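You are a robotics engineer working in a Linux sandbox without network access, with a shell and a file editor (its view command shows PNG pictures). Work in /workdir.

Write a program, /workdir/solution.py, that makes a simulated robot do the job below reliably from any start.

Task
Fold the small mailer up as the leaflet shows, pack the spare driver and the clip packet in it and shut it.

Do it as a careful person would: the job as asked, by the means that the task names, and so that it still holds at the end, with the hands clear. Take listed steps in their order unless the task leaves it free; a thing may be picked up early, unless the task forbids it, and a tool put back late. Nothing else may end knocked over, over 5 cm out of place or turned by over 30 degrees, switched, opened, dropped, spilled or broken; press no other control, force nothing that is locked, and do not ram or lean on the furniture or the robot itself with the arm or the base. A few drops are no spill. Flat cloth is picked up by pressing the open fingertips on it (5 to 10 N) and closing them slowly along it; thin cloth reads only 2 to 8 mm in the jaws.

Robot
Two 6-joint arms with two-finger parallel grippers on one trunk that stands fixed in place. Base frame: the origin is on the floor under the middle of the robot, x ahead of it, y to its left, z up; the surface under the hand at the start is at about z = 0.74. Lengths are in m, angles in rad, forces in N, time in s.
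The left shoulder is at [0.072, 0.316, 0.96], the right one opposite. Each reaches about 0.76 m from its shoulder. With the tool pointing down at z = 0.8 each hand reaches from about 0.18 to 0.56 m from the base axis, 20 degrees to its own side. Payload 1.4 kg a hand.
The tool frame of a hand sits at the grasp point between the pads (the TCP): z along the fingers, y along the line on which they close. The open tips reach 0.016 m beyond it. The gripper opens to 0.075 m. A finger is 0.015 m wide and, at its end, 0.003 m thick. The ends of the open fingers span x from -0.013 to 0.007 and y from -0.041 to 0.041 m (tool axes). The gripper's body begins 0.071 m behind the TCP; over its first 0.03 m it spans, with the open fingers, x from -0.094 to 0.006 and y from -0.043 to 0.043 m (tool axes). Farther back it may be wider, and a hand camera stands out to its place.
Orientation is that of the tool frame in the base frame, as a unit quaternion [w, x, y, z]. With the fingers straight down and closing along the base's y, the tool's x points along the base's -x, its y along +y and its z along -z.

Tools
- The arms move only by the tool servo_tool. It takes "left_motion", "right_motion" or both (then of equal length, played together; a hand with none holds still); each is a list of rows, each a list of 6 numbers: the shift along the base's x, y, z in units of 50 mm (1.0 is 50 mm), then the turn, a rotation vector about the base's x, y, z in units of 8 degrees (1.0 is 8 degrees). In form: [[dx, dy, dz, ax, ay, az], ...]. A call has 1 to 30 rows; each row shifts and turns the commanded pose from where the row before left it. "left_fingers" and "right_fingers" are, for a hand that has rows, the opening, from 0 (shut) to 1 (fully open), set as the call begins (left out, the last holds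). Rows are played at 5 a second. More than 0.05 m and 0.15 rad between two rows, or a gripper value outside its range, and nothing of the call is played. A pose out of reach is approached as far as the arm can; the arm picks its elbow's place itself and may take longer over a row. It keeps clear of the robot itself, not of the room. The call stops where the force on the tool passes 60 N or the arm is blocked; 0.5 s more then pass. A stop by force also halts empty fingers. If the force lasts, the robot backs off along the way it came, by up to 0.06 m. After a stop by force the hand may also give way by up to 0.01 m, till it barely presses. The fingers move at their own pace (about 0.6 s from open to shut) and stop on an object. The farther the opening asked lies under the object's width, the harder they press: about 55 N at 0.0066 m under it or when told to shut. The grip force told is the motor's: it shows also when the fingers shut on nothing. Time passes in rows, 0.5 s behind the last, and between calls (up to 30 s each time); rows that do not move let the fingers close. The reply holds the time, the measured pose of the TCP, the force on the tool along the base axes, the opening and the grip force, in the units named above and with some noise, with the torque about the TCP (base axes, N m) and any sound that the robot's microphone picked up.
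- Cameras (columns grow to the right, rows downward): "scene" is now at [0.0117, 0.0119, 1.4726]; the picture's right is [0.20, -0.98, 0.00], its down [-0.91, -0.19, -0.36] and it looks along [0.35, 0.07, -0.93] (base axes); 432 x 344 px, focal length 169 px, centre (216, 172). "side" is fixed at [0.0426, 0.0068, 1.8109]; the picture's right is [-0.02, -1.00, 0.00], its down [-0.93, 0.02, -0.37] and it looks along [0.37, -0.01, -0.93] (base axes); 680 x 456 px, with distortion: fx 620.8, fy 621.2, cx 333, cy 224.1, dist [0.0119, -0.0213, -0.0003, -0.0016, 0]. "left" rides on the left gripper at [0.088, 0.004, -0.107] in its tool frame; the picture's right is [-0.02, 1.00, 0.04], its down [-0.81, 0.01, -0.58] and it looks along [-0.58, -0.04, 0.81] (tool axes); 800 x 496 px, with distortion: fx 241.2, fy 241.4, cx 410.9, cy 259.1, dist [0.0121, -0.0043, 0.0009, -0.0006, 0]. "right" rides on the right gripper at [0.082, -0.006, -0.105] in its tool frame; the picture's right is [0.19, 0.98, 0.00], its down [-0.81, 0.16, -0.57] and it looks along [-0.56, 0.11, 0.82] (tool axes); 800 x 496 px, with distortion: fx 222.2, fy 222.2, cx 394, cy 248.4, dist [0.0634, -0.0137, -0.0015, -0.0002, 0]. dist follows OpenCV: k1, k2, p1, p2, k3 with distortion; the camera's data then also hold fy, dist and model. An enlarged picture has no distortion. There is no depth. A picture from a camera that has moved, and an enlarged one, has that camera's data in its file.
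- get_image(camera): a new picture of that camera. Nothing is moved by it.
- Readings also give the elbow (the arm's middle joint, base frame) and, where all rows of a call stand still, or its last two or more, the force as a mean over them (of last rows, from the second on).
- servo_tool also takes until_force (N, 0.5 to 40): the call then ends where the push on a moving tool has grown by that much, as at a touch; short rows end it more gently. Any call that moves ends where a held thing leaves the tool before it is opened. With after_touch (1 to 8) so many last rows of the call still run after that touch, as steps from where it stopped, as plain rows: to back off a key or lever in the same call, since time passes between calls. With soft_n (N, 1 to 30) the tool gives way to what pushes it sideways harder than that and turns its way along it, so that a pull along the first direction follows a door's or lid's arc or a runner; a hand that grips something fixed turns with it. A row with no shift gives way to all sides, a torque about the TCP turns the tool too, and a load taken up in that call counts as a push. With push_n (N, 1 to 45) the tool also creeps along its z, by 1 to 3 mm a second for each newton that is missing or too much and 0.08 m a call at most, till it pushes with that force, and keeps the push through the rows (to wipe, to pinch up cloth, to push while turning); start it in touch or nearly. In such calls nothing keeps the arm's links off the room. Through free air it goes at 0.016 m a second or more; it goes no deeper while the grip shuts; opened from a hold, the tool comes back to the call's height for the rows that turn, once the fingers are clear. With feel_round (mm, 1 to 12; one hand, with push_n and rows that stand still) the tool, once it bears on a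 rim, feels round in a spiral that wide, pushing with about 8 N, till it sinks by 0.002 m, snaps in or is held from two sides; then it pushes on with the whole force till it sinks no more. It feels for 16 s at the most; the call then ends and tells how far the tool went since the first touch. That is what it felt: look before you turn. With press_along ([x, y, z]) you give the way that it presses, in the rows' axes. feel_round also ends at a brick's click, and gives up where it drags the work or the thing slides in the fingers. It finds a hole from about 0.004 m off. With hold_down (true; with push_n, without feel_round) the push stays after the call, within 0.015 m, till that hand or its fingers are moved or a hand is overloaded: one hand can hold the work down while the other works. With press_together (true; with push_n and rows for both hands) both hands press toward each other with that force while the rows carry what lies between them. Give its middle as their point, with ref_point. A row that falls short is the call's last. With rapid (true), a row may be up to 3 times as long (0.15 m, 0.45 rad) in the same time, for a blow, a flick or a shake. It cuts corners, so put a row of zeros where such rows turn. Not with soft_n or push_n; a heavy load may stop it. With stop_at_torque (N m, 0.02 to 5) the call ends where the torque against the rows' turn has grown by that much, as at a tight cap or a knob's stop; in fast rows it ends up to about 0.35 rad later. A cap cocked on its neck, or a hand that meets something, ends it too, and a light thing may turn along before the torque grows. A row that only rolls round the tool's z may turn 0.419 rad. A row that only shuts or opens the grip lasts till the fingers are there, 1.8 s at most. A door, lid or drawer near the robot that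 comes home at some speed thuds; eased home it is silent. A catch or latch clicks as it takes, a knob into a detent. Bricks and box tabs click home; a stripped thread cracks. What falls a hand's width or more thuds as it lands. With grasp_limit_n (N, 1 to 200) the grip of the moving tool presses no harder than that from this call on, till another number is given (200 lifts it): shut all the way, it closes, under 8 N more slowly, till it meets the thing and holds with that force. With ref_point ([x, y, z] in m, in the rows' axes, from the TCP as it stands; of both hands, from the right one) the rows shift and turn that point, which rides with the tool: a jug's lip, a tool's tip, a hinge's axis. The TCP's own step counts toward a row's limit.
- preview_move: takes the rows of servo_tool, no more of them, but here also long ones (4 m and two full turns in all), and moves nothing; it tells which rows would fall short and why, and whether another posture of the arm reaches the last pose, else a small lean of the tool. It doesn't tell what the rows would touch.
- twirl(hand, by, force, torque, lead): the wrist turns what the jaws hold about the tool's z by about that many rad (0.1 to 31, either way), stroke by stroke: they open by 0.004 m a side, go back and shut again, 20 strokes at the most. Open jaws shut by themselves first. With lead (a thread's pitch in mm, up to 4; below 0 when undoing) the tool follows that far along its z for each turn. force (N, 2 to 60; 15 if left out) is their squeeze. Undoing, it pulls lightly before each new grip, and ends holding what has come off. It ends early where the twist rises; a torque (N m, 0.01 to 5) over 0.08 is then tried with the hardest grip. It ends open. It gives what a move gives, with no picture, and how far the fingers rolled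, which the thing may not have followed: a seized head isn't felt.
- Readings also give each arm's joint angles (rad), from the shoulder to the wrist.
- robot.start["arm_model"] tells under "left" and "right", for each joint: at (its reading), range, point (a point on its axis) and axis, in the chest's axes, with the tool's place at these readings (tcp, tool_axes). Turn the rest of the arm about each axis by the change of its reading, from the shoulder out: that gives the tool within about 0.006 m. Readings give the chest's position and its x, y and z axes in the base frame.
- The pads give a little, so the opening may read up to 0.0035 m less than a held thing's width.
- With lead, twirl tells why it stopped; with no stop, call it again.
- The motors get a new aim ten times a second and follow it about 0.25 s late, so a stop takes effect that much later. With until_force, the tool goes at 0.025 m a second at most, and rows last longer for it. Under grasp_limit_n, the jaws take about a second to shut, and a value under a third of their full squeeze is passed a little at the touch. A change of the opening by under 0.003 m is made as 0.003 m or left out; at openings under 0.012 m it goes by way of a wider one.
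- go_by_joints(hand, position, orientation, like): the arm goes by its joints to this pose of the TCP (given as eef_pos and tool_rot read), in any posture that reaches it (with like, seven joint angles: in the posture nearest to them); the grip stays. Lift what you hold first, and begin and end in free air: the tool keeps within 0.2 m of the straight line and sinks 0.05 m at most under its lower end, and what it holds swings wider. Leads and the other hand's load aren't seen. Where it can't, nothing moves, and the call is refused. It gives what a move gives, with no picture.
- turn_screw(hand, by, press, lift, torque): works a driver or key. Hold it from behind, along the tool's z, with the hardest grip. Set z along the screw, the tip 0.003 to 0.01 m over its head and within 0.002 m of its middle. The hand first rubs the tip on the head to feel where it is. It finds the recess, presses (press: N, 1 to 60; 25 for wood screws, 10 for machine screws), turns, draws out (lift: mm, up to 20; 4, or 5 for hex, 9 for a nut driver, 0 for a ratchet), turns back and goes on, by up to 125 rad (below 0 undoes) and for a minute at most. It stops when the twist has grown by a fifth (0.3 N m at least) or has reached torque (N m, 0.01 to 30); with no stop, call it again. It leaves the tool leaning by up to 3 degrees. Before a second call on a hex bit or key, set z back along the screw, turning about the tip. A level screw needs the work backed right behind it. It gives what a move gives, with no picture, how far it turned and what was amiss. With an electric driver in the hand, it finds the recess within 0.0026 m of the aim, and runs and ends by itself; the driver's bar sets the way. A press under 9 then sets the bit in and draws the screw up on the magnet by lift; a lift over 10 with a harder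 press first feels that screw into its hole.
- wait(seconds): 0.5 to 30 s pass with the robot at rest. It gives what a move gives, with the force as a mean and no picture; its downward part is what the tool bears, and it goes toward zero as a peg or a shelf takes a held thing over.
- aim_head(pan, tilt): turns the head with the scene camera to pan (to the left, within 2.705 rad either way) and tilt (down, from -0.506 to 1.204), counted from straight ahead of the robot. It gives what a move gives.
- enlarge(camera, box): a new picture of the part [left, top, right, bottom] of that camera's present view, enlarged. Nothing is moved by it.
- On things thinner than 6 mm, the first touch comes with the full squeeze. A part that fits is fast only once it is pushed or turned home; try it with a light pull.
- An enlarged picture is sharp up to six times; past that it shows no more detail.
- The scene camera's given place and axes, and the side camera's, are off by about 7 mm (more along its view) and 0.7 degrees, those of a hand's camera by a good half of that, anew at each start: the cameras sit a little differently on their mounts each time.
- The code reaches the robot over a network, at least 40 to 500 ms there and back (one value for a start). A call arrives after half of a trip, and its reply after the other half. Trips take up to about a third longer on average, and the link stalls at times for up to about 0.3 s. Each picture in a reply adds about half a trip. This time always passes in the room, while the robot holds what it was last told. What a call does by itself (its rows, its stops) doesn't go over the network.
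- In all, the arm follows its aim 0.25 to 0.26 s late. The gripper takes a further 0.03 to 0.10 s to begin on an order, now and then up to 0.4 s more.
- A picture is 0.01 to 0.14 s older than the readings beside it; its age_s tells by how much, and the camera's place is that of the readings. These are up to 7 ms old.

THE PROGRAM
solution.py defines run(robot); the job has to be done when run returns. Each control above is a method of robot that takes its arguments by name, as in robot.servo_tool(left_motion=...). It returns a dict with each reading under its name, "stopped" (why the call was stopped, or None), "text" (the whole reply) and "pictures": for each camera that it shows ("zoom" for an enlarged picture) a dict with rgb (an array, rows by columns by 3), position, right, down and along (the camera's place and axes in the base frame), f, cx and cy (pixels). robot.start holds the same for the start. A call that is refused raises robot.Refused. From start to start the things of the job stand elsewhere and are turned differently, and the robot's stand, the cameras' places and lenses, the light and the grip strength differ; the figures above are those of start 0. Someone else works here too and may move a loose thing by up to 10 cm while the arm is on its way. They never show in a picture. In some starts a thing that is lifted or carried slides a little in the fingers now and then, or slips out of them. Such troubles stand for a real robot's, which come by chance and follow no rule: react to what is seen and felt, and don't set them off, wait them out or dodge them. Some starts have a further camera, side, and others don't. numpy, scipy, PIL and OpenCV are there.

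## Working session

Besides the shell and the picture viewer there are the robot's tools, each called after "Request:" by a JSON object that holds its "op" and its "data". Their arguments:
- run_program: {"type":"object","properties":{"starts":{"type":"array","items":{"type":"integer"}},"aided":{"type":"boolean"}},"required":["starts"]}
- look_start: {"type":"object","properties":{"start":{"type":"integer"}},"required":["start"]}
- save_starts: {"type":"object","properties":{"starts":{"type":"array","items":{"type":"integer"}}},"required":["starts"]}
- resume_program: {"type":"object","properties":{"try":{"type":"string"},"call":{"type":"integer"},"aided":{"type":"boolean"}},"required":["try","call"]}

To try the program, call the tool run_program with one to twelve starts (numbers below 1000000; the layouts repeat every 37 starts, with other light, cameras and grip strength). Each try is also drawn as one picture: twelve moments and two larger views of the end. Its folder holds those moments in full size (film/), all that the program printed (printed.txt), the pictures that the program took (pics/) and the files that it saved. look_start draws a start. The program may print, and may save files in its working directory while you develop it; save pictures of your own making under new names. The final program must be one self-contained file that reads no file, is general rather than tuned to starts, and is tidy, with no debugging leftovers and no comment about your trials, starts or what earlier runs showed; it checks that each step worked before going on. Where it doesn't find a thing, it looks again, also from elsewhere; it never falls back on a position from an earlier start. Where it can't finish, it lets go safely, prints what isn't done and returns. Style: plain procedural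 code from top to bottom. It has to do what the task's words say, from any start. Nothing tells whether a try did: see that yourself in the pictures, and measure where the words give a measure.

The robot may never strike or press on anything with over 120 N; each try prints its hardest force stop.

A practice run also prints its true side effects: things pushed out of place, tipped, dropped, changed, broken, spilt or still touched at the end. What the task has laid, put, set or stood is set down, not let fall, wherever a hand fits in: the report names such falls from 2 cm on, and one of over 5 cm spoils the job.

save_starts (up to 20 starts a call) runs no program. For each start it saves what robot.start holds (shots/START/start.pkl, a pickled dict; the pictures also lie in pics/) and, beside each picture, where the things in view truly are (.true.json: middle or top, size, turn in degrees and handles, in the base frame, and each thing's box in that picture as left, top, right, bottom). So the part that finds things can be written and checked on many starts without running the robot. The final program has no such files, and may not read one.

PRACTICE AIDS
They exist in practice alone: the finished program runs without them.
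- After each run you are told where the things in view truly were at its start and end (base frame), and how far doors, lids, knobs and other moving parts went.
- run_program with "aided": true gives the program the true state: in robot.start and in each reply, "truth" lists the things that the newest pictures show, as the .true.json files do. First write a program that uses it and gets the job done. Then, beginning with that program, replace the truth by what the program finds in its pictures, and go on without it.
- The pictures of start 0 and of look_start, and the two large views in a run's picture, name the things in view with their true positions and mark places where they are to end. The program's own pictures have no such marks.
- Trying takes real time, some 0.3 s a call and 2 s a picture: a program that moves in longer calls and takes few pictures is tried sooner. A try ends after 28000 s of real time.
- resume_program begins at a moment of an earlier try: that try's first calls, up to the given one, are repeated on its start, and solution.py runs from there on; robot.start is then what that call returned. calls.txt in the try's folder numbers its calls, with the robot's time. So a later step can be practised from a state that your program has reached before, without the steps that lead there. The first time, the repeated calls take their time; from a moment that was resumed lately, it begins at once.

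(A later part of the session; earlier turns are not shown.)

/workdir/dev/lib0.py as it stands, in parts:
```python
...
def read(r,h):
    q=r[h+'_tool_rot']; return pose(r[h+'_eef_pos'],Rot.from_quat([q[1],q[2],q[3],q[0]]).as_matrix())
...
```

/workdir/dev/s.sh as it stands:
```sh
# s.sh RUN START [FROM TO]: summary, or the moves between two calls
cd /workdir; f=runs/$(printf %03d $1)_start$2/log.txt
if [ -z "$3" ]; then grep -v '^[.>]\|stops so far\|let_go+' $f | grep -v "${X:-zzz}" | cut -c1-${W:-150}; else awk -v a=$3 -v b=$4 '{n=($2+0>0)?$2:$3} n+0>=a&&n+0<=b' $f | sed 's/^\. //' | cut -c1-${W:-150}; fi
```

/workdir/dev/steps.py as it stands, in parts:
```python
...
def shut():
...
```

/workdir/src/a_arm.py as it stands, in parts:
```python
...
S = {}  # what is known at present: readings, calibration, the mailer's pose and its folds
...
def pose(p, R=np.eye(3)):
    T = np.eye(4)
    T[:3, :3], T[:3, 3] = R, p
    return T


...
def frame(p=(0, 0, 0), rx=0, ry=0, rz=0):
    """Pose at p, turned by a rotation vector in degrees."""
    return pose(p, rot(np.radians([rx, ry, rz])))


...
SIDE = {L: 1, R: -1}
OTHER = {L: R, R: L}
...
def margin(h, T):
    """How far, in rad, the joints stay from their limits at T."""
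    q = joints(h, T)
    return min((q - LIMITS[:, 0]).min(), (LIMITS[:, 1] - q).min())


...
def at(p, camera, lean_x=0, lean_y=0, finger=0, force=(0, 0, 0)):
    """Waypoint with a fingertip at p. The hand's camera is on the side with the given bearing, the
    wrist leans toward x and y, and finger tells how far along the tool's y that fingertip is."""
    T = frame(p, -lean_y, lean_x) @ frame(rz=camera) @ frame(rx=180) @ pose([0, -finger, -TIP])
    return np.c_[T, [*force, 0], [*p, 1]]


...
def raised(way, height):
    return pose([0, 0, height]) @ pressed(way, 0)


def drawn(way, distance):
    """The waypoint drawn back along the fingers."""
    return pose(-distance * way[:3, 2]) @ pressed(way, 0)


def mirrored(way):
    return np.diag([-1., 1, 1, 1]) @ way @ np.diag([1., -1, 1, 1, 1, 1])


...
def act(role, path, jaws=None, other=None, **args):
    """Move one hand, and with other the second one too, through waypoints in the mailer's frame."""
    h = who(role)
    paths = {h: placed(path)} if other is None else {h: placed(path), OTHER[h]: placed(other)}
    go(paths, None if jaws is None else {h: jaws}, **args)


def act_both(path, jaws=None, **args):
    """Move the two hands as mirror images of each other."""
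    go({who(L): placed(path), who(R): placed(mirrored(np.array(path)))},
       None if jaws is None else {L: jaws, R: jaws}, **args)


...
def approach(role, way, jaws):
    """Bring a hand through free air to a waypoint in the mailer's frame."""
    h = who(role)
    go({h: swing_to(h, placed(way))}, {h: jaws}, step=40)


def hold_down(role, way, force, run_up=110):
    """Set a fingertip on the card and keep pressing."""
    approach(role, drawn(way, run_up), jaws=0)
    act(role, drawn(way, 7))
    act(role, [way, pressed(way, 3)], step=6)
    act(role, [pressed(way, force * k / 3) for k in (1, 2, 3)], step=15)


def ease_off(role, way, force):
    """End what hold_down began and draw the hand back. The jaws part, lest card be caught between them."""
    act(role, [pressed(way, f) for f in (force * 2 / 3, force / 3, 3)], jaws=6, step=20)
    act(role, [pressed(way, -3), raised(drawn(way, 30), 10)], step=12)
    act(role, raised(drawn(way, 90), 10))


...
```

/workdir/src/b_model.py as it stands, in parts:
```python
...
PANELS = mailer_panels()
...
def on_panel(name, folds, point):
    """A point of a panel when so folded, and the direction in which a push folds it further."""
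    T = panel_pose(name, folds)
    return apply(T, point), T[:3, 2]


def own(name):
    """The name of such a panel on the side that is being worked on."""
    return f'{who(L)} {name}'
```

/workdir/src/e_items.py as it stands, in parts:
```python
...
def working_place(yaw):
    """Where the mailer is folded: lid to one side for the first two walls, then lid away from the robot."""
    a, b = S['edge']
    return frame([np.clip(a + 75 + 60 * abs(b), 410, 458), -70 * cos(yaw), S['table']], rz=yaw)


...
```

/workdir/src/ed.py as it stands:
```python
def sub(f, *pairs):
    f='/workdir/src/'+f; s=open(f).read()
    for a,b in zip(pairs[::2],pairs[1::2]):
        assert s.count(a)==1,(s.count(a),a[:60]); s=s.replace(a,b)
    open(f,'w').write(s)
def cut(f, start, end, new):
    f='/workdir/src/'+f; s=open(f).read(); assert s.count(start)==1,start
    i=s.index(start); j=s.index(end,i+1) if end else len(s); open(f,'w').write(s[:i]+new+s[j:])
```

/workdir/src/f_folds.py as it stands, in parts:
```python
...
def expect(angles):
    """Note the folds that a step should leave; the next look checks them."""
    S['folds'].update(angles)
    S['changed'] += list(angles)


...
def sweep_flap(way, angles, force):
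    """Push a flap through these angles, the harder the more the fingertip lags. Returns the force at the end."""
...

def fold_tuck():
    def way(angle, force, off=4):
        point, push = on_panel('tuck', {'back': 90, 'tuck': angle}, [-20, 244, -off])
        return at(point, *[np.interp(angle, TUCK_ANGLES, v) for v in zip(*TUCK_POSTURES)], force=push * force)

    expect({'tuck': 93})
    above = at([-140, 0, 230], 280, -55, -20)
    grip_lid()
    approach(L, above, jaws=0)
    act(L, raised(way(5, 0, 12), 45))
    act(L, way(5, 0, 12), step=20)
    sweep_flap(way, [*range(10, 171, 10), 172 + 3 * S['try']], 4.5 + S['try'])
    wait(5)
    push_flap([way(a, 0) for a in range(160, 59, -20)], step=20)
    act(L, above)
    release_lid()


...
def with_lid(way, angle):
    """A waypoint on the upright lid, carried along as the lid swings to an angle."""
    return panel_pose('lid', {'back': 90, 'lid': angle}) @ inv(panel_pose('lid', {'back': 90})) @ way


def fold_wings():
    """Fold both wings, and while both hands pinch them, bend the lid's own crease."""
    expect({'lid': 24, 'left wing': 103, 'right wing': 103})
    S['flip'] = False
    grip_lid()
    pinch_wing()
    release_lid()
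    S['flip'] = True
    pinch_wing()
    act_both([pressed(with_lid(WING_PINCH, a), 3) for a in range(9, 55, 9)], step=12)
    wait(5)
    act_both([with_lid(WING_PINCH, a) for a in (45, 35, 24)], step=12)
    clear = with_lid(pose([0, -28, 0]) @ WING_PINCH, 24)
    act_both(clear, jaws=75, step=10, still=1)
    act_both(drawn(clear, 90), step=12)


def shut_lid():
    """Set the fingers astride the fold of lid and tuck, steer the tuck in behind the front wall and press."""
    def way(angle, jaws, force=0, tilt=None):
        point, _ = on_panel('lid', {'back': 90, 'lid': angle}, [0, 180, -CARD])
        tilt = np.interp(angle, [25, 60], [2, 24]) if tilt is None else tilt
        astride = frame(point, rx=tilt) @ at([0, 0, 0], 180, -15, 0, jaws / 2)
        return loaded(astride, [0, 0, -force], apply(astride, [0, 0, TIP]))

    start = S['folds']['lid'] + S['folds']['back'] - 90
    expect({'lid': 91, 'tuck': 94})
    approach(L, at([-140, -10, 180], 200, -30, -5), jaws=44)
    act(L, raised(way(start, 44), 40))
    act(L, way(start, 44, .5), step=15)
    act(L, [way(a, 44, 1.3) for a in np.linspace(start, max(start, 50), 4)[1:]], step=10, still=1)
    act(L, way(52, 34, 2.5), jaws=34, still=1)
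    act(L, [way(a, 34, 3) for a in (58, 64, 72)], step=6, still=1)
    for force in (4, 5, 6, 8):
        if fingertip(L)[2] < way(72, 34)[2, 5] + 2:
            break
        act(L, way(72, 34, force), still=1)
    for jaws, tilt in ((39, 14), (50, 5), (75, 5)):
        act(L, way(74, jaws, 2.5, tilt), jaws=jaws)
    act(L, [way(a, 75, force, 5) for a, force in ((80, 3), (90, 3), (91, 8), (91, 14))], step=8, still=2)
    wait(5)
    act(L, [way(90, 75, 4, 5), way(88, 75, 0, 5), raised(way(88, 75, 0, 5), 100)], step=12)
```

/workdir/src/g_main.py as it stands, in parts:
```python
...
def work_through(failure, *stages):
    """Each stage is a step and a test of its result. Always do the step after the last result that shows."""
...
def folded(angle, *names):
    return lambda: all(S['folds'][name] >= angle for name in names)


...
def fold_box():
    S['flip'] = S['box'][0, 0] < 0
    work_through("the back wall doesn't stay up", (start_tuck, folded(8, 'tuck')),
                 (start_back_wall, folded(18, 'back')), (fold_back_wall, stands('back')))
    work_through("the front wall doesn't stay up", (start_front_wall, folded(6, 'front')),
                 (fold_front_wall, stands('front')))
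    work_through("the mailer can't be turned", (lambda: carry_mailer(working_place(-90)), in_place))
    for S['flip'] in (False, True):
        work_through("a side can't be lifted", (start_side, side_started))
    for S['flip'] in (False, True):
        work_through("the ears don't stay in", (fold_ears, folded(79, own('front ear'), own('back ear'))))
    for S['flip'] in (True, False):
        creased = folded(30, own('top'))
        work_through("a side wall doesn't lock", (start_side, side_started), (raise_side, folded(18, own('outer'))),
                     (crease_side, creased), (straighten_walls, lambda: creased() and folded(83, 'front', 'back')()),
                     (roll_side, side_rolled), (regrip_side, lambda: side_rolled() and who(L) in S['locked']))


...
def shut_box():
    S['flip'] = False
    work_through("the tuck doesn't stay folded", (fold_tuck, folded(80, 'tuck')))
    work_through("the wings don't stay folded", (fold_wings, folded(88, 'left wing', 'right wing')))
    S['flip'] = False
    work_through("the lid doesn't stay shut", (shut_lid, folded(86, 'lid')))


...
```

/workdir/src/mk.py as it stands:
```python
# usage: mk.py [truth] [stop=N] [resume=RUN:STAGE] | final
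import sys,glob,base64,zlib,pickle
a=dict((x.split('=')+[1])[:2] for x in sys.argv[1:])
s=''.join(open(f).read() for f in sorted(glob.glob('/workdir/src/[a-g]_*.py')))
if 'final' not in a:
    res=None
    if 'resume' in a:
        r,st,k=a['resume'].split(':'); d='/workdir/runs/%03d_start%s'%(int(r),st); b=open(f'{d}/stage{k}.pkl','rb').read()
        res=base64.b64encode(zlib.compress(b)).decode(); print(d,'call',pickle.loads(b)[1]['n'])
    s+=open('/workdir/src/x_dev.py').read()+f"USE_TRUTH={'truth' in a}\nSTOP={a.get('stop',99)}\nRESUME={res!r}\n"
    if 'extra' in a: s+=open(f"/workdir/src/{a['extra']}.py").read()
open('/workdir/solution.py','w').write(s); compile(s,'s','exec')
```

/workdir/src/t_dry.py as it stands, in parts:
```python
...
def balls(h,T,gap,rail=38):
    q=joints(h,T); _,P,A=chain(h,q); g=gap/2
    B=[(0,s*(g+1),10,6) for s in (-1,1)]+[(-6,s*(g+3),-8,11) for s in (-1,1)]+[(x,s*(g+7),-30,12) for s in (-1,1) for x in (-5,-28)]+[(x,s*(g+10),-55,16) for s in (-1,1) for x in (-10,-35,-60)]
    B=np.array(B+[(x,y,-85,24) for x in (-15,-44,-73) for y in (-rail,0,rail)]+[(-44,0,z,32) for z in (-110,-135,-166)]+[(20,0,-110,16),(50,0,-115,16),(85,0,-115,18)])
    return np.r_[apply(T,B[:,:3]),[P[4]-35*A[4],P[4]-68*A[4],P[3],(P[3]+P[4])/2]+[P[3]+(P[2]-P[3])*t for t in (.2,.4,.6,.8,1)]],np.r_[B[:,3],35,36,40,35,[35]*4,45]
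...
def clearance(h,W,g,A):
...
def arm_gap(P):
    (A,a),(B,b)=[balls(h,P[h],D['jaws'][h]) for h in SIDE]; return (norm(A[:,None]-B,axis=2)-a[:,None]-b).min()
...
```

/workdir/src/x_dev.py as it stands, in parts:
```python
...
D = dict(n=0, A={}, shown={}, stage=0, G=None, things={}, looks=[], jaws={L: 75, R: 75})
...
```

```bash
cd /workdir && cat > /tmp/e.py <<'EOF'
exec(open('/workdir/src/ed.py').read())
sub('f_folds.py','def shut_lid():','''def square_wings():
    """The pinched wings lean inward. Push them out from inside until they stand square on the lid."""
    def way(x):
        return with_lid(pose([x, 15, 110]), S['folds']['lid']) @ frame(rx=-S['folds']['lid']) @ at([0, 0, 0], 255, -22, -56)

    expect({'left wing': 90, 'right wing': 90})
    ridge = at([85, -15, 60], 345, 30, -20)
    hold_down(R, ridge, 7, 70)
    approach(L, drawn(way(0), 110), jaws=0)
    act(L, [way(0), way(50)], step=20)
    act(L, way(74 + 3 * S['try']), step=8, still=1)
    act(L, way(-45))
    act(L, way(-70 - 3 * S['try']), step=8, still=1)
    act(L, [way(-10), drawn(way(-10), 110)], step=20)
    ease_off(R, ridge, 7)


def shut_lid():''')
sub('g_main.py','''    S['flip'] = False
    work_through("the lid doesn't''','''    S['flip'] = False
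    work_through("the wings don't stand square", (square_wings, lambda: max(S['folds'][f'{h} wing'] for h in SIDE) < 98))
    work_through("the lid doesn't''')
EOF
python3 /tmp/e.py; for e in 250 400; do python3 src/t_dry.py $e 0 2>&1 | grep -i "square\|Error\|hold_down" | tail -4 | cut -c1-200; done; python3 src/mk.py truth resume=79:9:13
```

```text
/workdir/runs/079_start9 call 553
```

Request:
{"op": "resume_program", "data": {"try": "079_start9", "call": 553, "aided": true}}

```text
start 9: the program ran to its end; ended at 1073 s after 69 calls; force stops 0; side effects: none; picture: runs/081_start9/film.png
truly, at the start (base frame, m): small mailer middle [0.406, -0.111, 0.748], turned -132.0 degrees; spare driver middle [0.494, 0.174, 0.756], turned 178.0 degrees; small mailer inside top [0.409, -0.114, 0.75], turned -132.0 degrees; clip packet middle [0.29, -0.359, 0.755], turned 121.0 degrees; small mailer right back ear middle [0.393, -0.244, 0.748], turned to 0.0 degrees (shut 90.0, open 0.0); small mailer right wall top middle [0.306, -0.223, 0.748], turned to -0.0 degrees (shut 90.0, open 0.0); small mailer right inner wall middle [0.285, -0.246, 0.748], turned to -0.0 degrees (shut 90.0, open 0.0); small mailer right outer wall middle [0.328, -0.199, 0.748], turned to -0.0 degrees (shut 90.0, open 0.0); small mailer right lid wing middle [0.46, -0.291, 0.748], turned to 0.0 degrees (shut 90.0, open 0.0); small mailer right front ear middle [0.275, -0.139, 0.748], turned to -0.0 degrees (shut 90.0, open 0.0); small mailer back wall middle [0.466, -0.165, 0.748], turned to -0.0 degrees (shut 90.0, open 0.0); small mailer lid middle [0.525, -0.217, 0.748], turned to -0.0 degrees (shut 90.0, open 0.0); small mailer front wall middle [0.346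, -0.058, 0.748], turned to 0.0 degrees (shut 90.0, open 0.0); small mailer tuck flap middle [0.581, -0.268, 0.748], turned to -0.0 degrees (shut 90.0, open 0.0); small mailer left back ear middle [0.536, -0.084, 0.748], turned to 0.0 degrees (shut 90.0, open 0.0); small mailer left lid wing middle [0.59, -0.145, 0.748], turned to 0.0 degrees (shut 90.0, open 0.0)
truly, at the end (base frame, m): small mailer middle [0.495, -0.03, 0.748], turned -111.0 degrees; spare driver middle [0.508, -0.042, 0.759], turned -111.0 degrees; small mailer inside top [0.499, -0.031, 0.75], turned -111.0 degrees; clip packet middle [0.51, -0.033, 0.775], turned -111.0 degrees; small mailer right lid wing middle [0.483, -0.102, 0.845], turned to 103.2 degrees (shut 90.0, open 0.0); small mailer right wall top middle [0.464, -0.109, 0.807], turned to 85.8 degrees (shut 90.0, open 0.0); small mailer right outer wall middle [0.463, -0.112, 0.778], turned to 89.5 degrees (shut 90.0, open 0.0); small mailer right front ear middle [0.437, -0.099, 0.776], turned to 89.4 degrees (shut 90.0, open 0.0); small mailer right inner wall middle [0.466, -0.106, 0.779], turned to 93.5 degrees (shut 90.0, open 0.0); small mailer tuck flap middle [0.488, -0.027, 0.888], turned to 91.9 degrees (shut 90.0, open 0.0); small mailer left front ear middle [0.499, 0.06, 0.776], turned to 89.4 degrees (shut 90.0, open 0.0); small mailer lid middle [0.527, -0.042, 0.853], turned to 22.9 degrees (shut 90.0, open 0.0); small mailer left wall top middle [0.526, 0.05, 0.807], turned to 81.2 degrees (shut 90.0, open 0.0); small mailer left lid wing middle [0.535, 0.032, 0.845], turned to 103.1 degrees (shut 90.0, open 0.0); small mailer left outer wall middle [0.527, 0.053, 0.778], turned to 89.6 degrees (shut 90.0, open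 0.0); small mailer left inner wall middle [0.525, 0.046, 0.779], turned to 98.0 degrees (shut 90.0, open 0.0)
truly, parts that move: small mailer right back ear turns from 90 (shut) to 0 (open) degrees: 0 at the start, 0 to 0 on the way, 0 at the end; small mailer right wall top turns from 90 (shut) to 0 (open) degrees: -0 at the start, -0 to 85.8 on the way, 85.8 at the end; small mailer right inner wall turns from 90 (shut) to 0 (open) degrees: -0 at the start, -0 to 93.5 on the way, 93.5 at the end; small mailer right outer wall turns from 90 (shut) to 0 (open) degrees: -0 at the start, -0 to 89.6 on the way, 89.5 at the end; small mailer right lid wing turns from 90 (shut) to 0 (open) degrees: 0 at the start, 0 to 103.5 on the way, 103.2 at the end; small mailer right front ear turns from 90 (shut) to 0 (open) degrees: -0 at the start, -0 to 89.4 on the way, 89.4 at the end; small mailer back wall turns from 90 (shut) to 0 (open) degrees: -0 at the start, -0 to 90.4 on the way, 89.1 at the end; small mailer lid turns from 90 (shut) to 0 (open) degrees: -0 at the start, -0 to 25.2 on the way, 22.9 at the end
```

```bash
cd /workdir && cat > dev/m.sh <<'EOF'
# m.sh RUN START FROM TO: moves without the routine ones
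bash /workdir/dev/s.sh $1 $2 $3 $4 | grep -v "stand_by\|ease_off\|let_go\|approach+\|hold_down+[34]${X:+\|$X}" | sed 's/g0.0//g' | cut -c1-${W:-130}
EOF
bash dev/m.sh 81 9 553 600
```

```text
> 554 square_wings  
558 hold_down+5 r(88 -16 57)e(3 -1 -3)F(0 -1 6)
560 square_wings+9 l(36 -4 83)e(-14 -0 -6)F(-4 -1 -0) box(1 12 -6 0) lid=19 tuck=113
561 square_wings+10 l(42 -9 67)e(-32 -5 -23)F(-7 -3 -1) box(3 15 -4 0) lid=22 tuck=98
562 square_wings+11 l(-46 -5 88)e(-1 -1 -2)F(2 1 -0) box(1 18 -6 0) tuck=91
563 square_wings+12 l(-72 -4 86)e(-2 -0 -4)F(0 0 0) box(1 18 -6 0)
564 square_wings+13 l(-47 -91 141)e(-2 2 -3)F(2 3 0) box(1 19 -6 0)
= 571 square_wings moved(-3 19 -7)
> 571 square_wings  1
575 hold_down+5 r(89 -17 57)e(4 -2 -3)F(1 -1 11)
577 square_wings+9 l(36 -4 85)e(-14 -2 -6)F(-5 -2 -0) box(1 11 -6 0) lid=19 tuck=112
! TEXT 578 square_wings+10 left hand out of reach, approached as far as the arm can: row 3 (row 3: the arm would meet the other ar
578 square_wings+10 l(44 -8 73)e(-33 -6 -19)F(-4 -1 -1) box(3 15 -4 0) lid=22 tuck=98
! CUT 578 square_wings a pose is out of reach
= 588 square_wings moved(4 16 -4)
> 588 square_wings  2
592 hold_down+5 r(89 -17 57)e(4 -2 -3)F(-0 0 7)
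594 square_wings+9 l(38 -3 87)e(-12 -0 -4)F(-4 -3 2) box(3 13 -7 0) lid=18 tuck=113
! TEXT 595 square_wings+10 left hand out of reach, approached as far as the arm can: row 2 (row 2: the arm would meet the other ar
595 square_wings+10 l(49 -5 84)e(-31 -3 -8)F(-1 -0 -1) box(6 18 -4 0) lid=21 tuck=99
! CUT 595 square_wings a pose is out of reach
```

```bash
cd /workdir && cat > /tmp/e.py <<'EOF'
exec(open('/workdir/src/ed.py').read())
cut('f_folds.py','def square_wings():','def shut_lid','''def square_wings():
    """The pinched wings lean inward. Reach in under the tuck and push both out until they stand square."""
    def way(x):
        return frame(on_panel('lid', S['folds'], [x, 157, 37])[0], rz=68) @ at([0, 0, 0], 0, -55, 0)

    expect({'left wing': 90, 'right wing': 90})
    approach(L, drawn(way(-60), 80), jaws=0)
    approach(R, mirrored(drawn(way(-60), 80)), jaws=0)
    act_both([drawn(way(-48), 35), way(-48)], step=15)
    act_both(way(-74 - 4 * S['try']), step=8, still=1)
    act_both([way(-56), drawn(way(-56), 80)], step=15)


''')
EOF
python3 /tmp/e.py; for e in 250 400; do python3 src/t_dry.py $e 0 2>&1 | tail -5 | cut -c1-200; done; python3 src/mk.py truth resume=79:9:13
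```

```text
roll_side lock_side+12 {'ARMS': -5}
square_wings square_wings+9 {'CMD': -33, 'ARMS': -38}
square_wings square_wings+10 {'CMD': -34, 'ARMS': -40}
square_wings square_wings+11 {'ARMS': -38}
356 (np.float64(327.0310879784515), np.float64(51.0), 'raise_side') (np.float64(291.9766076771758), np.float64(122.72340970588482), 'fold_back_wall')
<lambda> put_down+4 {'HIT right tuck': -3}
square_wings square_wings+9 {'CMD': -32, 'ARMS': -38}
square_wings square_wings+10 {'CMD': -34, 'ARMS': -40}
square_wings square_wings+11 {'ARMS': -38}
356 (np.float64(327.0310879784515), np.float64(51.0), 'raise_side') (np.float64(291.9766076771758), np.float64(122.72340970588482), 'fold_back_wall')
/workdir/runs/079_start9 call 553
```

Request:
{"op": "resume_program", "data": {"try": "079_start9", "call": 553, "aided": true}}

```text
start 9: the program ran to its end; ended at 1009 s after 41 calls; force stops 0; side effects: none; picture: runs/082_start9/film.png
truly, at the start (base frame, m): small mailer middle [0.406, -0.111, 0.748], turned -132.0 degrees; spare driver middle [0.494, 0.174, 0.756], turned 178.0 degrees; small mailer inside top [0.409, -0.114, 0.75], turned -132.0 degrees; clip packet middle [0.29, -0.359, 0.755], turned 121.0 degrees; small mailer right back ear middle [0.393, -0.244, 0.748], turned to 0.0 degrees (shut 90.0, open 0.0); small mailer right wall top middle [0.306, -0.223, 0.748], turned to -0.0 degrees (shut 90.0, open 0.0); small mailer right inner wall middle [0.285, -0.246, 0.748], turned to -0.0 degrees (shut 90.0, open 0.0); small mailer right outer wall middle [0.328, -0.199, 0.748], turned to -0.0 degrees (shut 90.0, open 0.0); small mailer right lid wing middle [0.46, -0.291, 0.748], turned to 0.0 degrees (shut 90.0, open 0.0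); small mailer right front ear middle [0.275, -0.139, 0.748], turned to -0.0 degrees (shut 90.0, open 0.0); small mailer back wall middle [0.466, -0.165, 0.748], turned to -0.0 degrees (shut 90.0, open 0.0); small mailer lid middle [0.525, -0.217, 0.748], turned to -0.0 degrees (shut 90.0, open 0.0); small mailer front wall middle [0.346, -0.058, 0.748], turned to 0.0 degrees (shut 90.0, open 0.0); small mailer tuck flap middle [0.581, -0.268, 0.748], turned to -0.0 degrees (shut 90.0, open 0.0); small mailer left back ear middle [0.536, -0.084, 0.748], turned to 0.0 degrees (shut 90.0, open 0.0); small mailer left lid wing middle [0.59, -0.145, 0.748], turned to 0.0 degrees (shut 90.0, open 0.0)
truly, at the end (base frame, m): small mailer middle [0.423, 0.0, 0.748], turned -90.0 degrees; spare driver middle [0.439, -0.007, 0.759], turned -91.0 degrees; small mailer inside top [0.427, 0.0, 0.75], turned -90.0 degrees; clip packet middle [0.438, 0.003, 0.775], turned -90.0 degrees; small mailer left wall top middle [0.423, 0.085, 0.807], turned to 81.2 degrees (shut 90.0, open 0.0); small mailer right wall top middle [0.423, -0.085, 0.807], turned to 85.8 degrees (shut 90.0, open 0.0); small mailer left lid wing middle [0.434, 0.072, 0.843], turned to 103.5 degrees (shut 90.0, open 0.0); small mailer right lid wing middle [0.435, -0.072, 0.843], turned to 103.5 degrees (shut 90.0, open 0.0); small mailer left outer wall middle [0.423, 0.088, 0.778], turned to 89.6 degrees (shut 90.0, open 0.0); small mailer right outer wall middle [0.423, -0.089, 0.778], turned to 89.5 degrees (shut 90.0, open 0.0); small mailer left inner wall middle [0.423, 0.081, 0.779], turned to 98.0 degrees (shut 90.0, open 0.0); small mailer right inner wall middle [0.423, -0.082, 0.779], turned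 to 93.5 degrees (shut 90.0, open 0.0); small mailer tuck flap middle [0.409, 0.0, 0.885], turned to 91.6 degrees (shut 90.0, open 0.0); small mailer lid middle [0.453, 0.0, 0.852], turned to 24.8 degrees (shut 90.0, open 0.0); small mailer front wall middle [0.371, 0.0, 0.777], turned to 89.5 degrees (shut 90.0, open 0.0); small mailer back wall middle [0.475, 0.0, 0.778], turned to 90.4 degrees (shut 90.0, open 0.0)
truly, parts that move: small mailer right back ear turns from 90 (shut) to 0 (open) degrees: 0 at the start, 0 to 0 on the way, 0 at the end; small mailer right wall top turns from 90 (shut) to 0 (open) degrees: -0 at the start, -0 to 85.8 on the way, 85.8 at the end; small mailer right inner wall turns from 90 (shut) to 0 (open) degrees: -0 at the start, -0 to 93.5 on the way, 93.5 at the end; small mailer right outer wall turns from 90 (shut) to 0 (open) degrees: -0 at the start, -0 to 89.5 on the way, 89.5 at the end; small mailer right lid wing turns from 90 (shut) to 0 (open) degrees: 0 at the start, 0 to 103.5 on the way, 103.5 at the end; small mailer right front ear turns from 90 (shut) to 0 (open) degrees: -0 at the start, -0 to -0 on the way, -0 at the end; small mailer back wall turns from 90 (shut) to 0 (open) degrees: -0 at the start, -0 to 90.4 on the way, 90.4 at the end; small mailer lid turns from 90 (shut) to 0 (open) degrees: -0 at the start, -0 to 24.8 on the way, 24.8 at the end
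```

```bash
cd /workdir && bash dev/m.sh 82 9 553 582
```

```text
> 554 square_wings  
! CUT 554 square_wings a pose is out of reach
= 564 square_wings moved(0 0 -0)
> 564 square_wings  1
! CUT 564 square_wings a pose is out of reach
= 574 square_wings moved(0 0 -0)
> 574 square_wings  2
! CUT 574 square_wings a pose is out of reach
```

```bash
cd /workdir && cat src/t_dry.py
```

```text
# dry run of the folds: python3 t_dry.py edge_a yaw
import sys,os; os.chdir('/tmp'); DRY=True
exec(open('/workdir/solution.py').read())
def log(*a): pass
def balls(h,T,gap,rail=38):
    q=joints(h,T); _,P,A=chain(h,q); g=gap/2
    B=[(0,s*(g+1),10,6) for s in (-1,1)]+[(-6,s*(g+3),-8,11) for s in (-1,1)]+[(x,s*(g+7),-30,12) for s in (-1,1) for x in (-5,-28)]+[(x,s*(g+10),-55,16) for s in (-1,1) for x in (-10,-35,-60)]
    B=np.array(B+[(x,y,-85,24) for x in (-15,-44,-73) for y in (-rail,0,rail)]+[(-44,0,z,32) for z in (-110,-135,-166)]+[(20,0,-110,16),(50,0,-115,16),(85,0,-115,18)])
    return np.r_[apply(T,B[:,:3]),[P[4]-35*A[4],P[4]-68*A[4],P[3],(P[3]+P[4])/2]+[P[3]+(P[2]-P[3])*t for t in (.2,.4,.6,.8,1)]],np.r_[B[:,3],35,36,40,35,[35]*4,45]
def pdist(Q,O):
    d=np.roll(O,-1,0)-O; v=Q[:,None,:2]-O; t=np.clip((v*d).sum(2)/(d*d).sum(1),0,1)
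    cr=d[:,0]*v[...,1]-d[:,1]*v[...,0]; inside=(cr>=0).all(1)|(cr<=0).all(1)
    return np.hypot(norm(v-t[...,None]*d,axis=2).min(1)*~inside,Q[:,2])-1.5
FP=np.array([(x,y,17.5-t) for t in np.arange(0,72,3.) for x in (6,-t*.46,-6-.93*t) for y in (0,np.interp(t,[0,28,70],[2.5,7,24]))])
def clearance(h,W,g,A):
    Bi=inv(S['box']); C,r=balls(h,W,g,26); F=apply(Bi@W,np.r_[(FP+[0,g/2,0]),(FP+[0,g/2,0])*[1,-1,1]])
    X=np.r_[F,apply(Bi,C[14:])]; r=np.r_[np.zeros(len(F)),r[14:]]; out=[((X[:,2]-r).min()+8,'table')]
    low=apply(S['box'],X)[X[:,2]-r<24]
    if len(low): ZONE.append((abs(low[:,1]).max(),low[:,0].max()-working_place(0)[0,3],D['step']))
    for k,p in PANELS.items():
        T=panel_pose(k,A)
        if T[2,2]<.999 or abs(T[2,3])>1: out.append(((pdist(apply(inv(T),X),p[3])-r).min(),k))
    return min(out)
def arm_gap(P):
    (A,a),(B,b)=[balls(h,P[h],D['jaws'][h]) for h in SIDE]; return (norm(A[:,None]-B,axis=2)-a[:,None]-b).min()
NOM={}; ZONE=[]
def check(paths):
    who_=caller(); W={h:np.reshape(p,(-1,4,6)) for h,p in paths.items()}; bad={}
    def note(k,v,lim):
        if v<min(lim,bad.get(k,1e9)): bad[k]=round(v)
    for i in range(max(map(len,W.values()))):
        now={h:w[min(i,len(w)-1)] for h,w in W.items()}
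        for h,w in now.items():
            C=command(h,w); note('REACH '+h,100*min(margin(h,C),margin(h,w)),2); c,r=balls(h,C,D['jaws'][h]); note('LEAD',-norm(C[:3,3]-w[:3,3]),-125)
            note('BODY '+h,(np.hypot(np.maximum(c[:,0]-150,0),np.maximum(c[:,2]-850,0))-r).min(),20); note('CMD',arm_gap({**NOM,h:C}),-5)
        for t in (.2,.4,.6,.8,1):
            P={h:pose(NOM[h][:3,3]*(1-t)+t*w[:3,3],rot(t*rotvec(w[:3,:3]@NOM[h][:3,:3].T))@NOM[h][:3,:3]) for h,w in now.items()}
            note('ARMS',arm_gap({**NOM,**P}),0)
            for h in P:
                after=who_.startswith(('stand_by','ease_off')); d,k=clearance(h,P[h],D['jaws'][h],S['folds'] if after else D['before'])
                if after or who_.startswith(('approach','hold_down','pack','put_down','grip_lid','carry_m')): note(f'HIT {h} {k}',d,-2.5)
        NOM.update({h:w[:,:4] for h,w in now.items()})
    if bad: print(D['step'],who_,bad)
class Fake:
    Refused=KeyError
    def __getattr__(s,n):
        def f(**k):
            r={'text':'clock','stopped':None,'clock':0}
            for h in SIDE:
                T=S['cmd'][h]; r[h+'_eef_pos']=T[:3,3]/1000; r[h+'_tool_rot']=np.roll(Rotation.from_matrix(T[:3,:3]).as_quat(),1); r[h+'_finger_gap']=max(D['jaws'][h],3)/1000
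            return r
        return f
S.update(robot=Fake(),clicks=0,flip=False,table=741,cal=dict.fromkeys(SIDE,CAL_MEAN),trims=dict.fromkeys(SIDE,0),items={},folds=dict.fromkeys(PANELS,0),changed=[],locked={L,R},edge=(float(sys.argv[1]),0))
S['box']=working_place(float(sys.argv[2])); NOM.update({h:at([330,340*s,911],125*s)[:,:4] for h,s in SIDE.items()}); S['cmd']=dict(NOM); wait(1); STOP=99
fold_box()
def take(h,name,grip):
    NOM[h]=S['cmd'][h]=raised(S['items'][name]@grip,30)[:,:4]; D['jaws'][h]=SIZES[name][1]; wait(1)
for n,y in ((DRIVER,370),(PACKET,-370)): S['items'][n]=frame([420,y,741],rz=90); perform(lambda:pack(n))
shut_box(); print(D['n'],max(ZONE),max(ZONE,key=lambda z:z[1]))
```

```bash
cd /workdir && cat > src/t_find.py <<'EOF'
# exec this, then find(h, lambda *a: [ways], grids, folds, jaws, other=way)
import sys; sys.argv=['',250,-90]; src=open('/workdir/src/t_dry.py').read(); exec(src[:src.index('fold_box()')])
def find(h,fn,grids,A,g=0,other=None,n=5):
    res=[]
    for a in product(*grids):
        m=c=d=999
        for e in (250,400):
            S['edge']=(e,0); S['box']=working_place(-90)
            for w in S['box']@np.array(fn(*a)):
                m=min(m,100*margin(h,w))
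                if m<3: break
                c=min(c,clearance(h,w[:,:4],g,A)[0]); B,r=balls(h,w[:,:4],g); d=min(d,(np.hypot(np.maximum(B[:,0]-150,0),np.maximum(B[:,2]-850,0))-r).min()-15)
                if other is not None: d=min(d,arm_gap({h:w[:,:4],OTHER[h]:(S['box']@other)[:,:4]}))
        res.append((round(min(m/1.5,c,d/2),1),a,round(m),round(c),round(d)))
    for r in sorted(res,reverse=True)[:n]: print(*r)
EOF
python3 - <<'EOF'
exec(open('/workdir/src/t_find.py').read())
A=dict.fromkeys(PANELS,90); A.update({'lid':24,'left wing':70,'right wing':103}); D['jaws']={L:0,R:0}
def fn(c,lx,ly):
    w=lambda x:at(on_panel('lid',A,[x,157,37])[0],c,lx,ly)
    return [w(-50),w(-72),drawn(w(-55),70)]
find(L,fn,(range(60,241,15),(-40,-30,-20,-10),(-60,-52,-44,-36)),A,other=at([85,-15,60],345,30,-20))
EOF
```

```text
6.3 (165, -20, -60) 33 6 25
5.8 (150, -20, -60) 31 6 28
4.9 (135, -30, -60) 15 5 21
4.8 (135, -20, -60) 23 5 29
3.8 (150, -30, -60) 17 4 31
```

```bash
cd /workdir && cat > /tmp/e.py <<'EOF'
exec(open('/workdir/src/ed.py').read())
cut('f_folds.py','def square_wings():','def shut_lid','''def square_wing():
    """A pinched wing leans inward. Reach in under the tuck and draw it out until it stands square."""
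    def way(x):
        return at(on_panel('lid', S['folds'], [x, 157, 37])[0], 160, -20, -58)

    expect({own('wing'): 90})
    ridge = at([85, -15, 60], 345, 30, -20)
    hold_down(R, ridge, 7, 70)
    approach(L, drawn(way(-55), 90), jaws=0)
    act(L, way(-50), step=15)
    act(L, way(-73 - 4 * S['try']), step=8, still=1)
    act(L, [way(-55), drawn(way(-55), 90)], step=15)
    ease_off(R, ridge, 7)


''')
cut('g_main.py','''    S['flip'] = False
    work_through("the wings don't stand''','''    work_through("the lid doesn't''','''    for S['flip'] in (True, False):
        work_through("a wing doesn't stand square", (square_wing, lambda: S['folds'][own('wing')] < 98))
''')
EOF
python3 /tmp/e.py; python3 src/mk.py truth; for e in 250 400; do python3 src/t_dry.py $e 0 2>&1 | grep "square\|Error" | cut -c1-200; done; python3 src/mk.py truth resume=79:9:13
```

```text
/workdir/runs/079_start9 call 553
```

Request:
{"op": "resume_program", "data": {"try": "079_start9", "call": 553, "aided": true}}

```text
start 9: the program ran to its end; ended at 1126 s after 96 calls; force stops 0; side effects: none; picture: runs/083_start9/film.png
truly, at the start (base frame, m): small mailer middle [0.406, -0.111, 0.748], turned -132.0 degrees; spare driver middle [0.494, 0.174, 0.756], turned 178.0 degrees; small mailer inside top [0.409, -0.114, 0.75], turned -132.0 degrees; clip packet middle [0.29, -0.359, 0.755], turned 121.0 degrees; small mailer right back ear middle [0.393, -0.244, 0.748], turned to 0.0 degrees (shut 90.0, open 0.0); small mailer right wall top middle [0.306, -0.223, 0.748], turned to -0.0 degrees (shut 90.0, open 0.0); small mailer right inner wall middle [0.285, -0.246, 0.748], turned to -0.0 degrees (shut 90.0, open 0.0); small mailer right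 outer wall middle [0.328, -0.199, 0.748], turned to -0.0 degrees (shut 90.0, open 0.0); small mailer right lid wing middle [0.46, -0.291, 0.748], turned to 0.0 degrees (shut 90.0, open 0.0); small mailer right front ear middle [0.275, -0.139, 0.748], turned to -0.0 degrees (shut 90.0, open 0.0); small mailer back wall middle [0.466, -0.165, 0.748], turned to -0.0 degrees (shut 90.0, open 0.0); small mailer lid middle [0.525, -0.217, 0.748], turned to -0.0 degrees (shut 90.0, open 0.0); small mailer front wall middle [0.346, -0.058, 0.748], turned to 0.0 degrees (shut 90.0, open 0.0); small mailer tuck flap middle [0.581, -0.268, 0.748], turned to -0.0 degrees (shut 90.0, open 0.0); small mailer left back ear middle [0.536, -0.084, 0.748], turned to 0.0 degrees (shut 90.0, open 0.0); small mailer left lid wing middle [0.59, -0.145, 0.748], turned to 0.0 degrees (shut 90.0, open 0.0)
truly, at the end (base frame, m): small mailer middle [0.395, 0.001, 0.748], turned -88.0 degrees; small mailer inside top [0.399, 0.001, 0.75], turned -88.0 degrees; small mailer left wall top middle [0.392, 0.086, 0.807], turned to 82.0 degrees (shut 90.0, open 0.0); small mailer right wall top middle [0.398, -0.085, 0.807], turned to 85.8 degrees (shut 90.0, open 0.0); small mailer left lid wing middle [0.388, 0.078, 0.802], turned to 89.0 degrees (shut 90.0, open 0.0); small mailer left outer wall middle [0.392, 0.089, 0.778], turned to 89.6 degrees (shut 90.0, open 0.0); small mailer right lid wing middle [0.394, -0.075, 0.802], turned to 94.3 degrees (shut 90.0, open 0.0); small mailer right outer wall middle [0.398, -0.088, 0.778], turned to 89.5 degrees (shut 90.0, open 0.0); small mailer left inner wall middle [0.392, 0.082, 0.779], turned to 97.2 degrees (shut 90.0, open 0.0); small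 mailer right inner wall middle [0.398, -0.081, 0.779], turned to 93.5 degrees (shut 90.0, open 0.0); small mailer tuck flap middle [0.349, -0.001, 0.812], turned to 102.9 degrees (shut 90.0, open 0.0); small mailer lid middle [0.398, 0.001, 0.822], turned to 70.9 degrees (shut 90.0, open 0.0); small mailer front wall middle [0.343, -0.001, 0.777], turned to 89.3 degrees (shut 90.0, open 0.0); small mailer back wall middle [0.446, 0.002, 0.778], turned to 91.1 degrees (shut 90.0, open 0.0)
truly, parts that move: small mailer right back ear turns from 90 (shut) to 0 (open) degrees: 0 at the start, 0 to 0 on the way, 0 at the end; small mailer right wall top turns from 90 (shut) to 0 (open) degrees: -0 at the start, -0 to 85.8 on the way, 85.8 at the end; small mailer right inner wall turns from 90 (shut) to 0 (open) degrees: -0 at the start, -0 to 93.5 on the way, 93.5 at the end; small mailer right outer wall turns from 90 (shut) to 0 (open) degrees: -0 at the start, -0 to 89.5 on the way, 89.5 at the end; small mailer right lid wing turns from 90 (shut) to 0 (open) degrees: 0 at the start, 0 to 103.5 on the way, 94.3 at the end; small mailer right front ear turns from 90 (shut) to 0 (open) degrees: -0 at the start, -0 to -0 on the way, -0 at the end; small mailer back wall turns from 90 (shut) to 0 (open) degrees: -0 at the start, -0 to 91.3 on the way, 91.1 at the end; small mailer lid turns from 90 (shut) to 0 (open) degrees: -0 at the start, -0 to 91.5 on the way, 70.9 at the end
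```

```bash
cd /workdir && bash dev/m.sh 83 9 553 605
```

```text
> 554 square_wing flip 
558 hold_down+5 l(-89 -15 56)e(-4 -0 -4)F(-2 -0 6) box(2 1 0 0)
560 square_wing+9 r(51 -3 86)e(1 -1 0)F(-1 -1 0) box(2 1 0 0)
561 square_wing+10 r(71 -3 82)e(-2 -1 -3)F(-1 1 -1) box(2 1 0 0) Rwing=84
562 square_wing+11 r(81 -75 126)e(0 2 -3)F(-0 1 -2) box(2 1 0 0)
= 569 square_wing moved(6 1 1) Rwing=84
> 569 square_wing  
573 hold_down+5 r(88 -17 57)e(3 -2 -3)F(1 0 5) box(-1 2 1 0)
575 square_wing+9 l(-51 -3 84)e(-1 -1 -1)F(-1 -2 1) box(-1 2 1 0)
576 square_wing+10 l(-72 -3 81)e(1 -1 -4)F(1 1 -1) box(-1 2 1 0) Lwing=83
577 square_wing+11 l(-82 -77 126)e(-2 0 -2)F(-1 -0 0) box(-1 2 1 0)
= 584 square_wing moved(-6 2 -0) Lwing=84 Rwing=94
> 584 shut_lid  
586 shut_lid+11 l(-0 1 161)e(-0 1 -0)F(1 1 0)g44.1
587 shut_lid+12 l(-1 2 124)e(-1 1 2)F(1 1 1)g44.1 lid=28 tuck=106
588 shut_lid+13 l(-1 -19 98)e(-1 4 0)F(-3 -1 2)g44.1 lid=47 Lwing=88 Linner=97
589 shut_lid+14 l(-1 -19 95)e(-1 0 -2)F(2 -0 3)g34.2 box(-1 -2 1 0) lid=50 tuck=120
590 shut_lid+15 l(-1 -29 76)e(-1 2 2)F(0 0 3)g34.5 box(-1 -2 1 0) lid=68 tuck=114
591 shut_lid+19 l(-1 -31 73)e(-1 -0 -2)F(-0 1 3)g34.5 box(-1 -2 0 0) lid=71 tuck=112
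592 shut_lid+21 l(-3 -33 73)e(-3 2 -1)F(-4 -4 2)g39.4 box(-1 -3 0 0) tuck=103
593 shut_lid+21 l(-1 -38 76)e(-1 3 -1)F(-3 -3 3)g50.5 box(-1 -3 0 0)
594 shut_lid+21 l(-1 -47 74)e(-1 6 -2)F(0 1 2)g74.5 box(-1 -5 -2 0)
595 shut_lid+22 l(-1 -51 52)e(-1 6 -3)F(0 -1 13)g74.8 box(-2 -6 -2 0) lid=91 tuck=93
597 shut_lid+24 l(-3 -56 154)e(-3 1 -4)F(-2 -2 -1)g74.5 box(-2 -6 -2 0) lid=71 tuck=103
= 601 shut_lid moved(-2 -6 -2) lid=71 tuck=103 Lwing=89
> 601 shut_lid  1
603 shut_lid+11 l(2 -34 111)e(2 1 -1)F(-2 -1 0)g43.5
604 shut_lid+12 l(0 -34 72)e(0 2 0)F(0 1 1)g43.5
605 shut_lid+13 l(1 -34 72)e(1 1 0)F(-0 -0 1)g43.5
```

```bash
cd /workdir && cat > /tmp/e.py <<'EOF'
exec(open('/workdir/src/ed.py').read())
sub('f_folds.py','''def fold_tuck():
''','''def fold_tuck():
    """Fold the tuck only so far that it still springs against the front wall: that holds the lid shut."""
''',"expect({'tuck': 93})","expect({'tuck': 65})",
"sweep_flap(way, [*range(10, 171, 10), 172 + 3 * S['try']], 4.5 + S['try'])","sweep_flap(way, np.linspace(10, 116 + 8 * S['try'], 12), 4 + S['try'])",
"for a in range(160, 59, -20)]","for a in range(110, 29, -20)]",
"ridge = at([85, -15, 60], 345, 30, -20)","ridge = at([85, -30, 60], 345, 30, -20)",
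"way(-73 - 4 * S['try'])","way(-71 - 4 * S['try'])",
'''    act(L, raised(way(start, 44), 40))
    act(L, way(start, 44, .5), step=15)
    act(L, [way(a, 44, 1.3)''','''    act(L, raised(way(start, 44), 50))
    act(L, way(start, 44, 1.5), step=12)
    act(L, [way(a, 44, 2)''',"way(52, 34, 2.5)","way(52, 34, 3)","way(a, 34, 3) for","way(a, 34, 3.5) for","for force in (4, 5, 6, 8):","for force in (4.5, 6, 8, 10):","expect({'lid': 91, 'tuck': 94})","expect({'lid': 90, 'tuck': 88})")
sub('g_main.py',"folded(80, 'tuck')","folded(52, 'tuck')")
EOF
python3 /tmp/e.py; python3 src/mk.py truth resume=79:9:11
```

```text
/workdir/runs/079_start9 call 488
```

Request:
{"op": "resume_program", "data": {"try": "079_start9", "call": 488, "aided": true}}

```text
start 9: the program ran to its end; ended at 1125 s after 158 calls; force stops 0; side effects: none; picture: runs/084_start9/film.png
truly, at the start (base frame, m): small mailer middle [0.406, -0.111, 0.748], turned -132.0 degrees; spare driver middle [0.494, 0.174, 0.756], turned 178.0 degrees; small mailer inside top [0.409, -0.114, 0.75], turned -132.0 degrees; clip packet middle [0.29, -0.359, 0.755], turned 121.0 degrees; small mailer right back ear middle [0.393, -0.244, 0.748], turned to 0.0 degrees (shut 90.0, open 0.0); small mailer right wall top middle [0.306, -0.223, 0.748], turned to -0.0 degrees (shut 90.0, open 0.0); small mailer right inner wall middle [0.285, -0.246, 0.748], turned to -0.0 degrees (shut 90.0, open 0.0); small mailer right outer wall middle [0.328, -0.199, 0.748], turned to -0.0 degrees (shut 90.0, open 0.0); small mailer right lid wing middle [0.46, -0.291, 0.748], turned to 0.0 degrees (shut 90.0, open 0.0); small mailer right front ear middle [0.275, -0.139, 0.748], turned to -0.0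 degrees (shut 90.0, open 0.0); small mailer back wall middle [0.466, -0.165, 0.748], turned to -0.0 degrees (shut 90.0, open 0.0); small mailer lid middle [0.525, -0.217, 0.748], turned to -0.0 degrees (shut 90.0, open 0.0); small mailer front wall middle [0.346, -0.058, 0.748], turned to 0.0 degrees (shut 90.0, open 0.0); small mailer tuck flap middle [0.581, -0.268, 0.748], turned to -0.0 degrees (shut 90.0, open 0.0); small mailer left back ear middle [0.536, -0.084, 0.748], turned to 0.0 degrees (shut 90.0, open 0.0); small mailer left lid wing middle [0.59, -0.145, 0.748], turned to 0.0 degrees (shut 90.0, open 0.0)
truly, at the end (base frame, m): small mailer middle [0.42, -0.002, 0.748], turned -88.0 degrees; spare driver middle [0.435, -0.009, 0.759], turned -88.0 degrees; small mailer inside top [0.424, -0.002, 0.75], turned -88.0 degrees; clip packet middle [0.433, 0.002, 0.775], turned -87.0 degrees; small mailer right wall top middle [0.422, -0.087, 0.807], turned to 85.8 degrees (shut 90.0, open 0.0); small mailer left wall top middle [0.417, 0.083, 0.807], turned to 81.2 degrees (shut 90.0, open 0.0); small mailer right lid wing middle [0.419, -0.079, 0.819], turned to 88.8 degrees (shut 90.0, open 0.0); small mailer left lid wing middle [0.414, 0.075, 0.819], turned to 88.8 degrees (shut 90.0, open 0.0); small mailer right front ear middle [0.393, -0.088, 0.776], turned to 89.5 degrees (shut 90.0, open 0.0); small mailer left front ear middle [0.388, 0.082, 0.776], turned to 89.5 degrees (shut 90.0, open 0.0); small mailer right outer wall middle [0.422, -0.09, 0.778], turned to 89.5 degrees (shut 90.0, open 0.0); small mailer left outer wall middle [0.417, 0.087, 0.778], turned to 89.6 degrees (shut 90.0, open 0.0); small mailer right inner wall middle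 [0.422, -0.083, 0.779], turned to 93.5 degrees (shut 90.0, open 0.0); small mailer left inner wall middle [0.417, 0.079, 0.779], turned to 98.0 degrees (shut 90.0, open 0.0); small mailer left back ear middle [0.445, 0.084, 0.776], turned to 89.5 degrees (shut 90.0, open 0.0); small mailer right back ear middle [0.45, -0.086, 0.776], turned to 89.5 degrees (shut 90.0, open 0.0)
truly, parts that move: small mailer right back ear turns from 90 (shut) to 0 (open) degrees: 0 at the start, -72 to 150.7 on the way, 89.5 at the end; small mailer right wall top turns from 90 (shut) to 0 (open) degrees: -0 at the start, -0 to 98.7 on the way, 85.8 at the end; small mailer right inner wall turns from 90 (shut) to 0 (open) degrees: -0 at the start, -0 to 110.8 on the way, 93.5 at the end; small mailer right outer wall turns from 90 (shut) to 0 (open) degrees: -0 at the start, -0.1 to 90.4 on the way, 89.5 at the end; small mailer right lid wing turns from 90 (shut) to 0 (open) degrees: 0 at the start, -1.1 to 172 on the way, 88.8 at the end; small mailer right front ear turns from 90 (shut) to 0 (open) degrees: -0 at the start, -59.3 to 154.4 on the way, 89.5 at the end; small mailer back wall turns from 90 (shut) to 0 (open) degrees: -0 at the start, -0 to 160.7 on the way, 91 at the end; small mailer lid turns from 90 (shut) to 0 (open) degrees: -0 at the start, -6.3 to 86.5 on the way, 53.2 at the end
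```

```bash
cd /workdir && bash dev/m.sh 84 9 488 612 | grep "sweep_flap\|fold_tuck\|shut_lid\|^[=!]" | grep -v "wing=.*box\|sweep.*wing" | sed 's/ r(.*)g[0-9.]*//' | head -32
```

```text
> 489 fold_tuck  
496 fold_tuck+10 l(-22 61 237)e(-2 1 -1)F(0 0 -1) box(1 8 -1 0)
497 fold_tuck+11 l(-20 63 198)e(-0 2 4)F(-0 -1 2) box(1 7 -1 0)
498 sweep_flap+4 l(-21 34 184)e(-1 -4 -6)F(-1 5 1) box(0 5 0 0) tuck=45
499 sweep_flap+4 l(-22 32 185)e(-2 8 6)F(-1 3 4) box(-0 3 1 0)
500 sweep_flap+4 l(-22 22 163)e(-2 5 -0)F(1 3 4) box(-0 3 1 0) tuck=84
501 sweep_flap+4 l(-23 25 146)e(-3 7 -0)F(1 3 3) box(-1 2 0 0) tuck=117
503 fold_tuck+14 l(-20 39 192)e(0 1 2)F(1 -0 3) box(-1 3 -0 0) tuck=68
504 fold_tuck+15 l(-138 -3 229)e(2 -3 -1)F(1 -1 -2) box(-1 2 -0 0)
= 510 fold_tuck moved(-1 2 -0) tuck=68
= 552 fold_wings moved(0 1 -0) lid=24 Lwing=104 Rwing=104
= 567 square_wing moved(7 2 2) Rwing=84
= 582 square_wing moved(-5 1 -1) Lwing=89 Rwing=88
> 582 shut_lid  
584 shut_lid+11 l(-0 -2 169)e(-0 -1 -1)F(-2 -0 0)g44.1
585 shut_lid+12 l(-1 -8 119)e(-1 -6 -1)F(-3 -4 0)g44.1 box(-0 10 -1 0) lid=41 tuck=81
586 shut_lid+13 l(-2 -25 92)e(-2 -2 -5)F(1 1 1)g44.1 box(-0 10 -1 0) lid=57 tuck=82
587 shut_lid+14 l(-3 -26 90)e(-3 -6 -7)F(1 1 1)g33.9 box(-1 11 -1 0) lid=63 tuck=80
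588 shut_lid+15 l(-2 -32 70)e(-2 -1 -4)F(0 1 2)g33.9 box(-1 11 -1 0) lid=76 tuck=70
589 shut_lid+21 l(-4 -35 71)e(-4 0 -3)F(-2 -1 -0)g39.1 box(-1 10 -1 0) tuck=68
590 shut_lid+21 l(-3 -40 74)e(-3 1 -2)F(0 1 1)g50.2 box(-1 10 -1 0)
591 shut_lid+21 l(-2 -52 70)e(-2 2 -5)F(1 1 2)g75.1 box(-1 7 -0 0)
592 shut_lid+22 l(-1 -52 58)e(-1 5 3)F(1 -1 15)g75.1 box(-1 6 -0 0) lid=86 front=91 tuck=46
594 shut_lid+24 l(-1 -56 155)e(-1 1 -4)F(-0 0 -1)g75.1 lid=53 tuck=54
= 598 shut_lid moved(-0 -1 1) lid=53 tuck=54
> 598 shut_lid  1
600 shut_lid+11 l(1 -28 143)e(1 -3 1)F(1 1 1)g44.1
601 shut_lid+12 l(-2 -32 91)e(-2 -7 -2)F(-0 -1 1)g44.1 box(-1 4 -1 0) lid=66 tuck=65
602 shut_lid+13 l(-2 -33 88)e(-2 -7 -5)F(-1 -1 1)g44.1 box(-1 5 -1 0)
603 shut_lid+14 l(-6 -32 87)e(-6 -12 -10)F(-1 -0 1)g33.9 box(-2 10 -2 0)
604 shut_lid+15 l(-5 -35 68)e(-5 -4 -7)F(-1 1 1)g34.2 box(-3 11 -2 0) lid=79
605 shut_lid+21 l(-6 -39 69)e(-6 -4 -5)F(-0 -2 1)g39.1 box(-2 9 -2 0)
```

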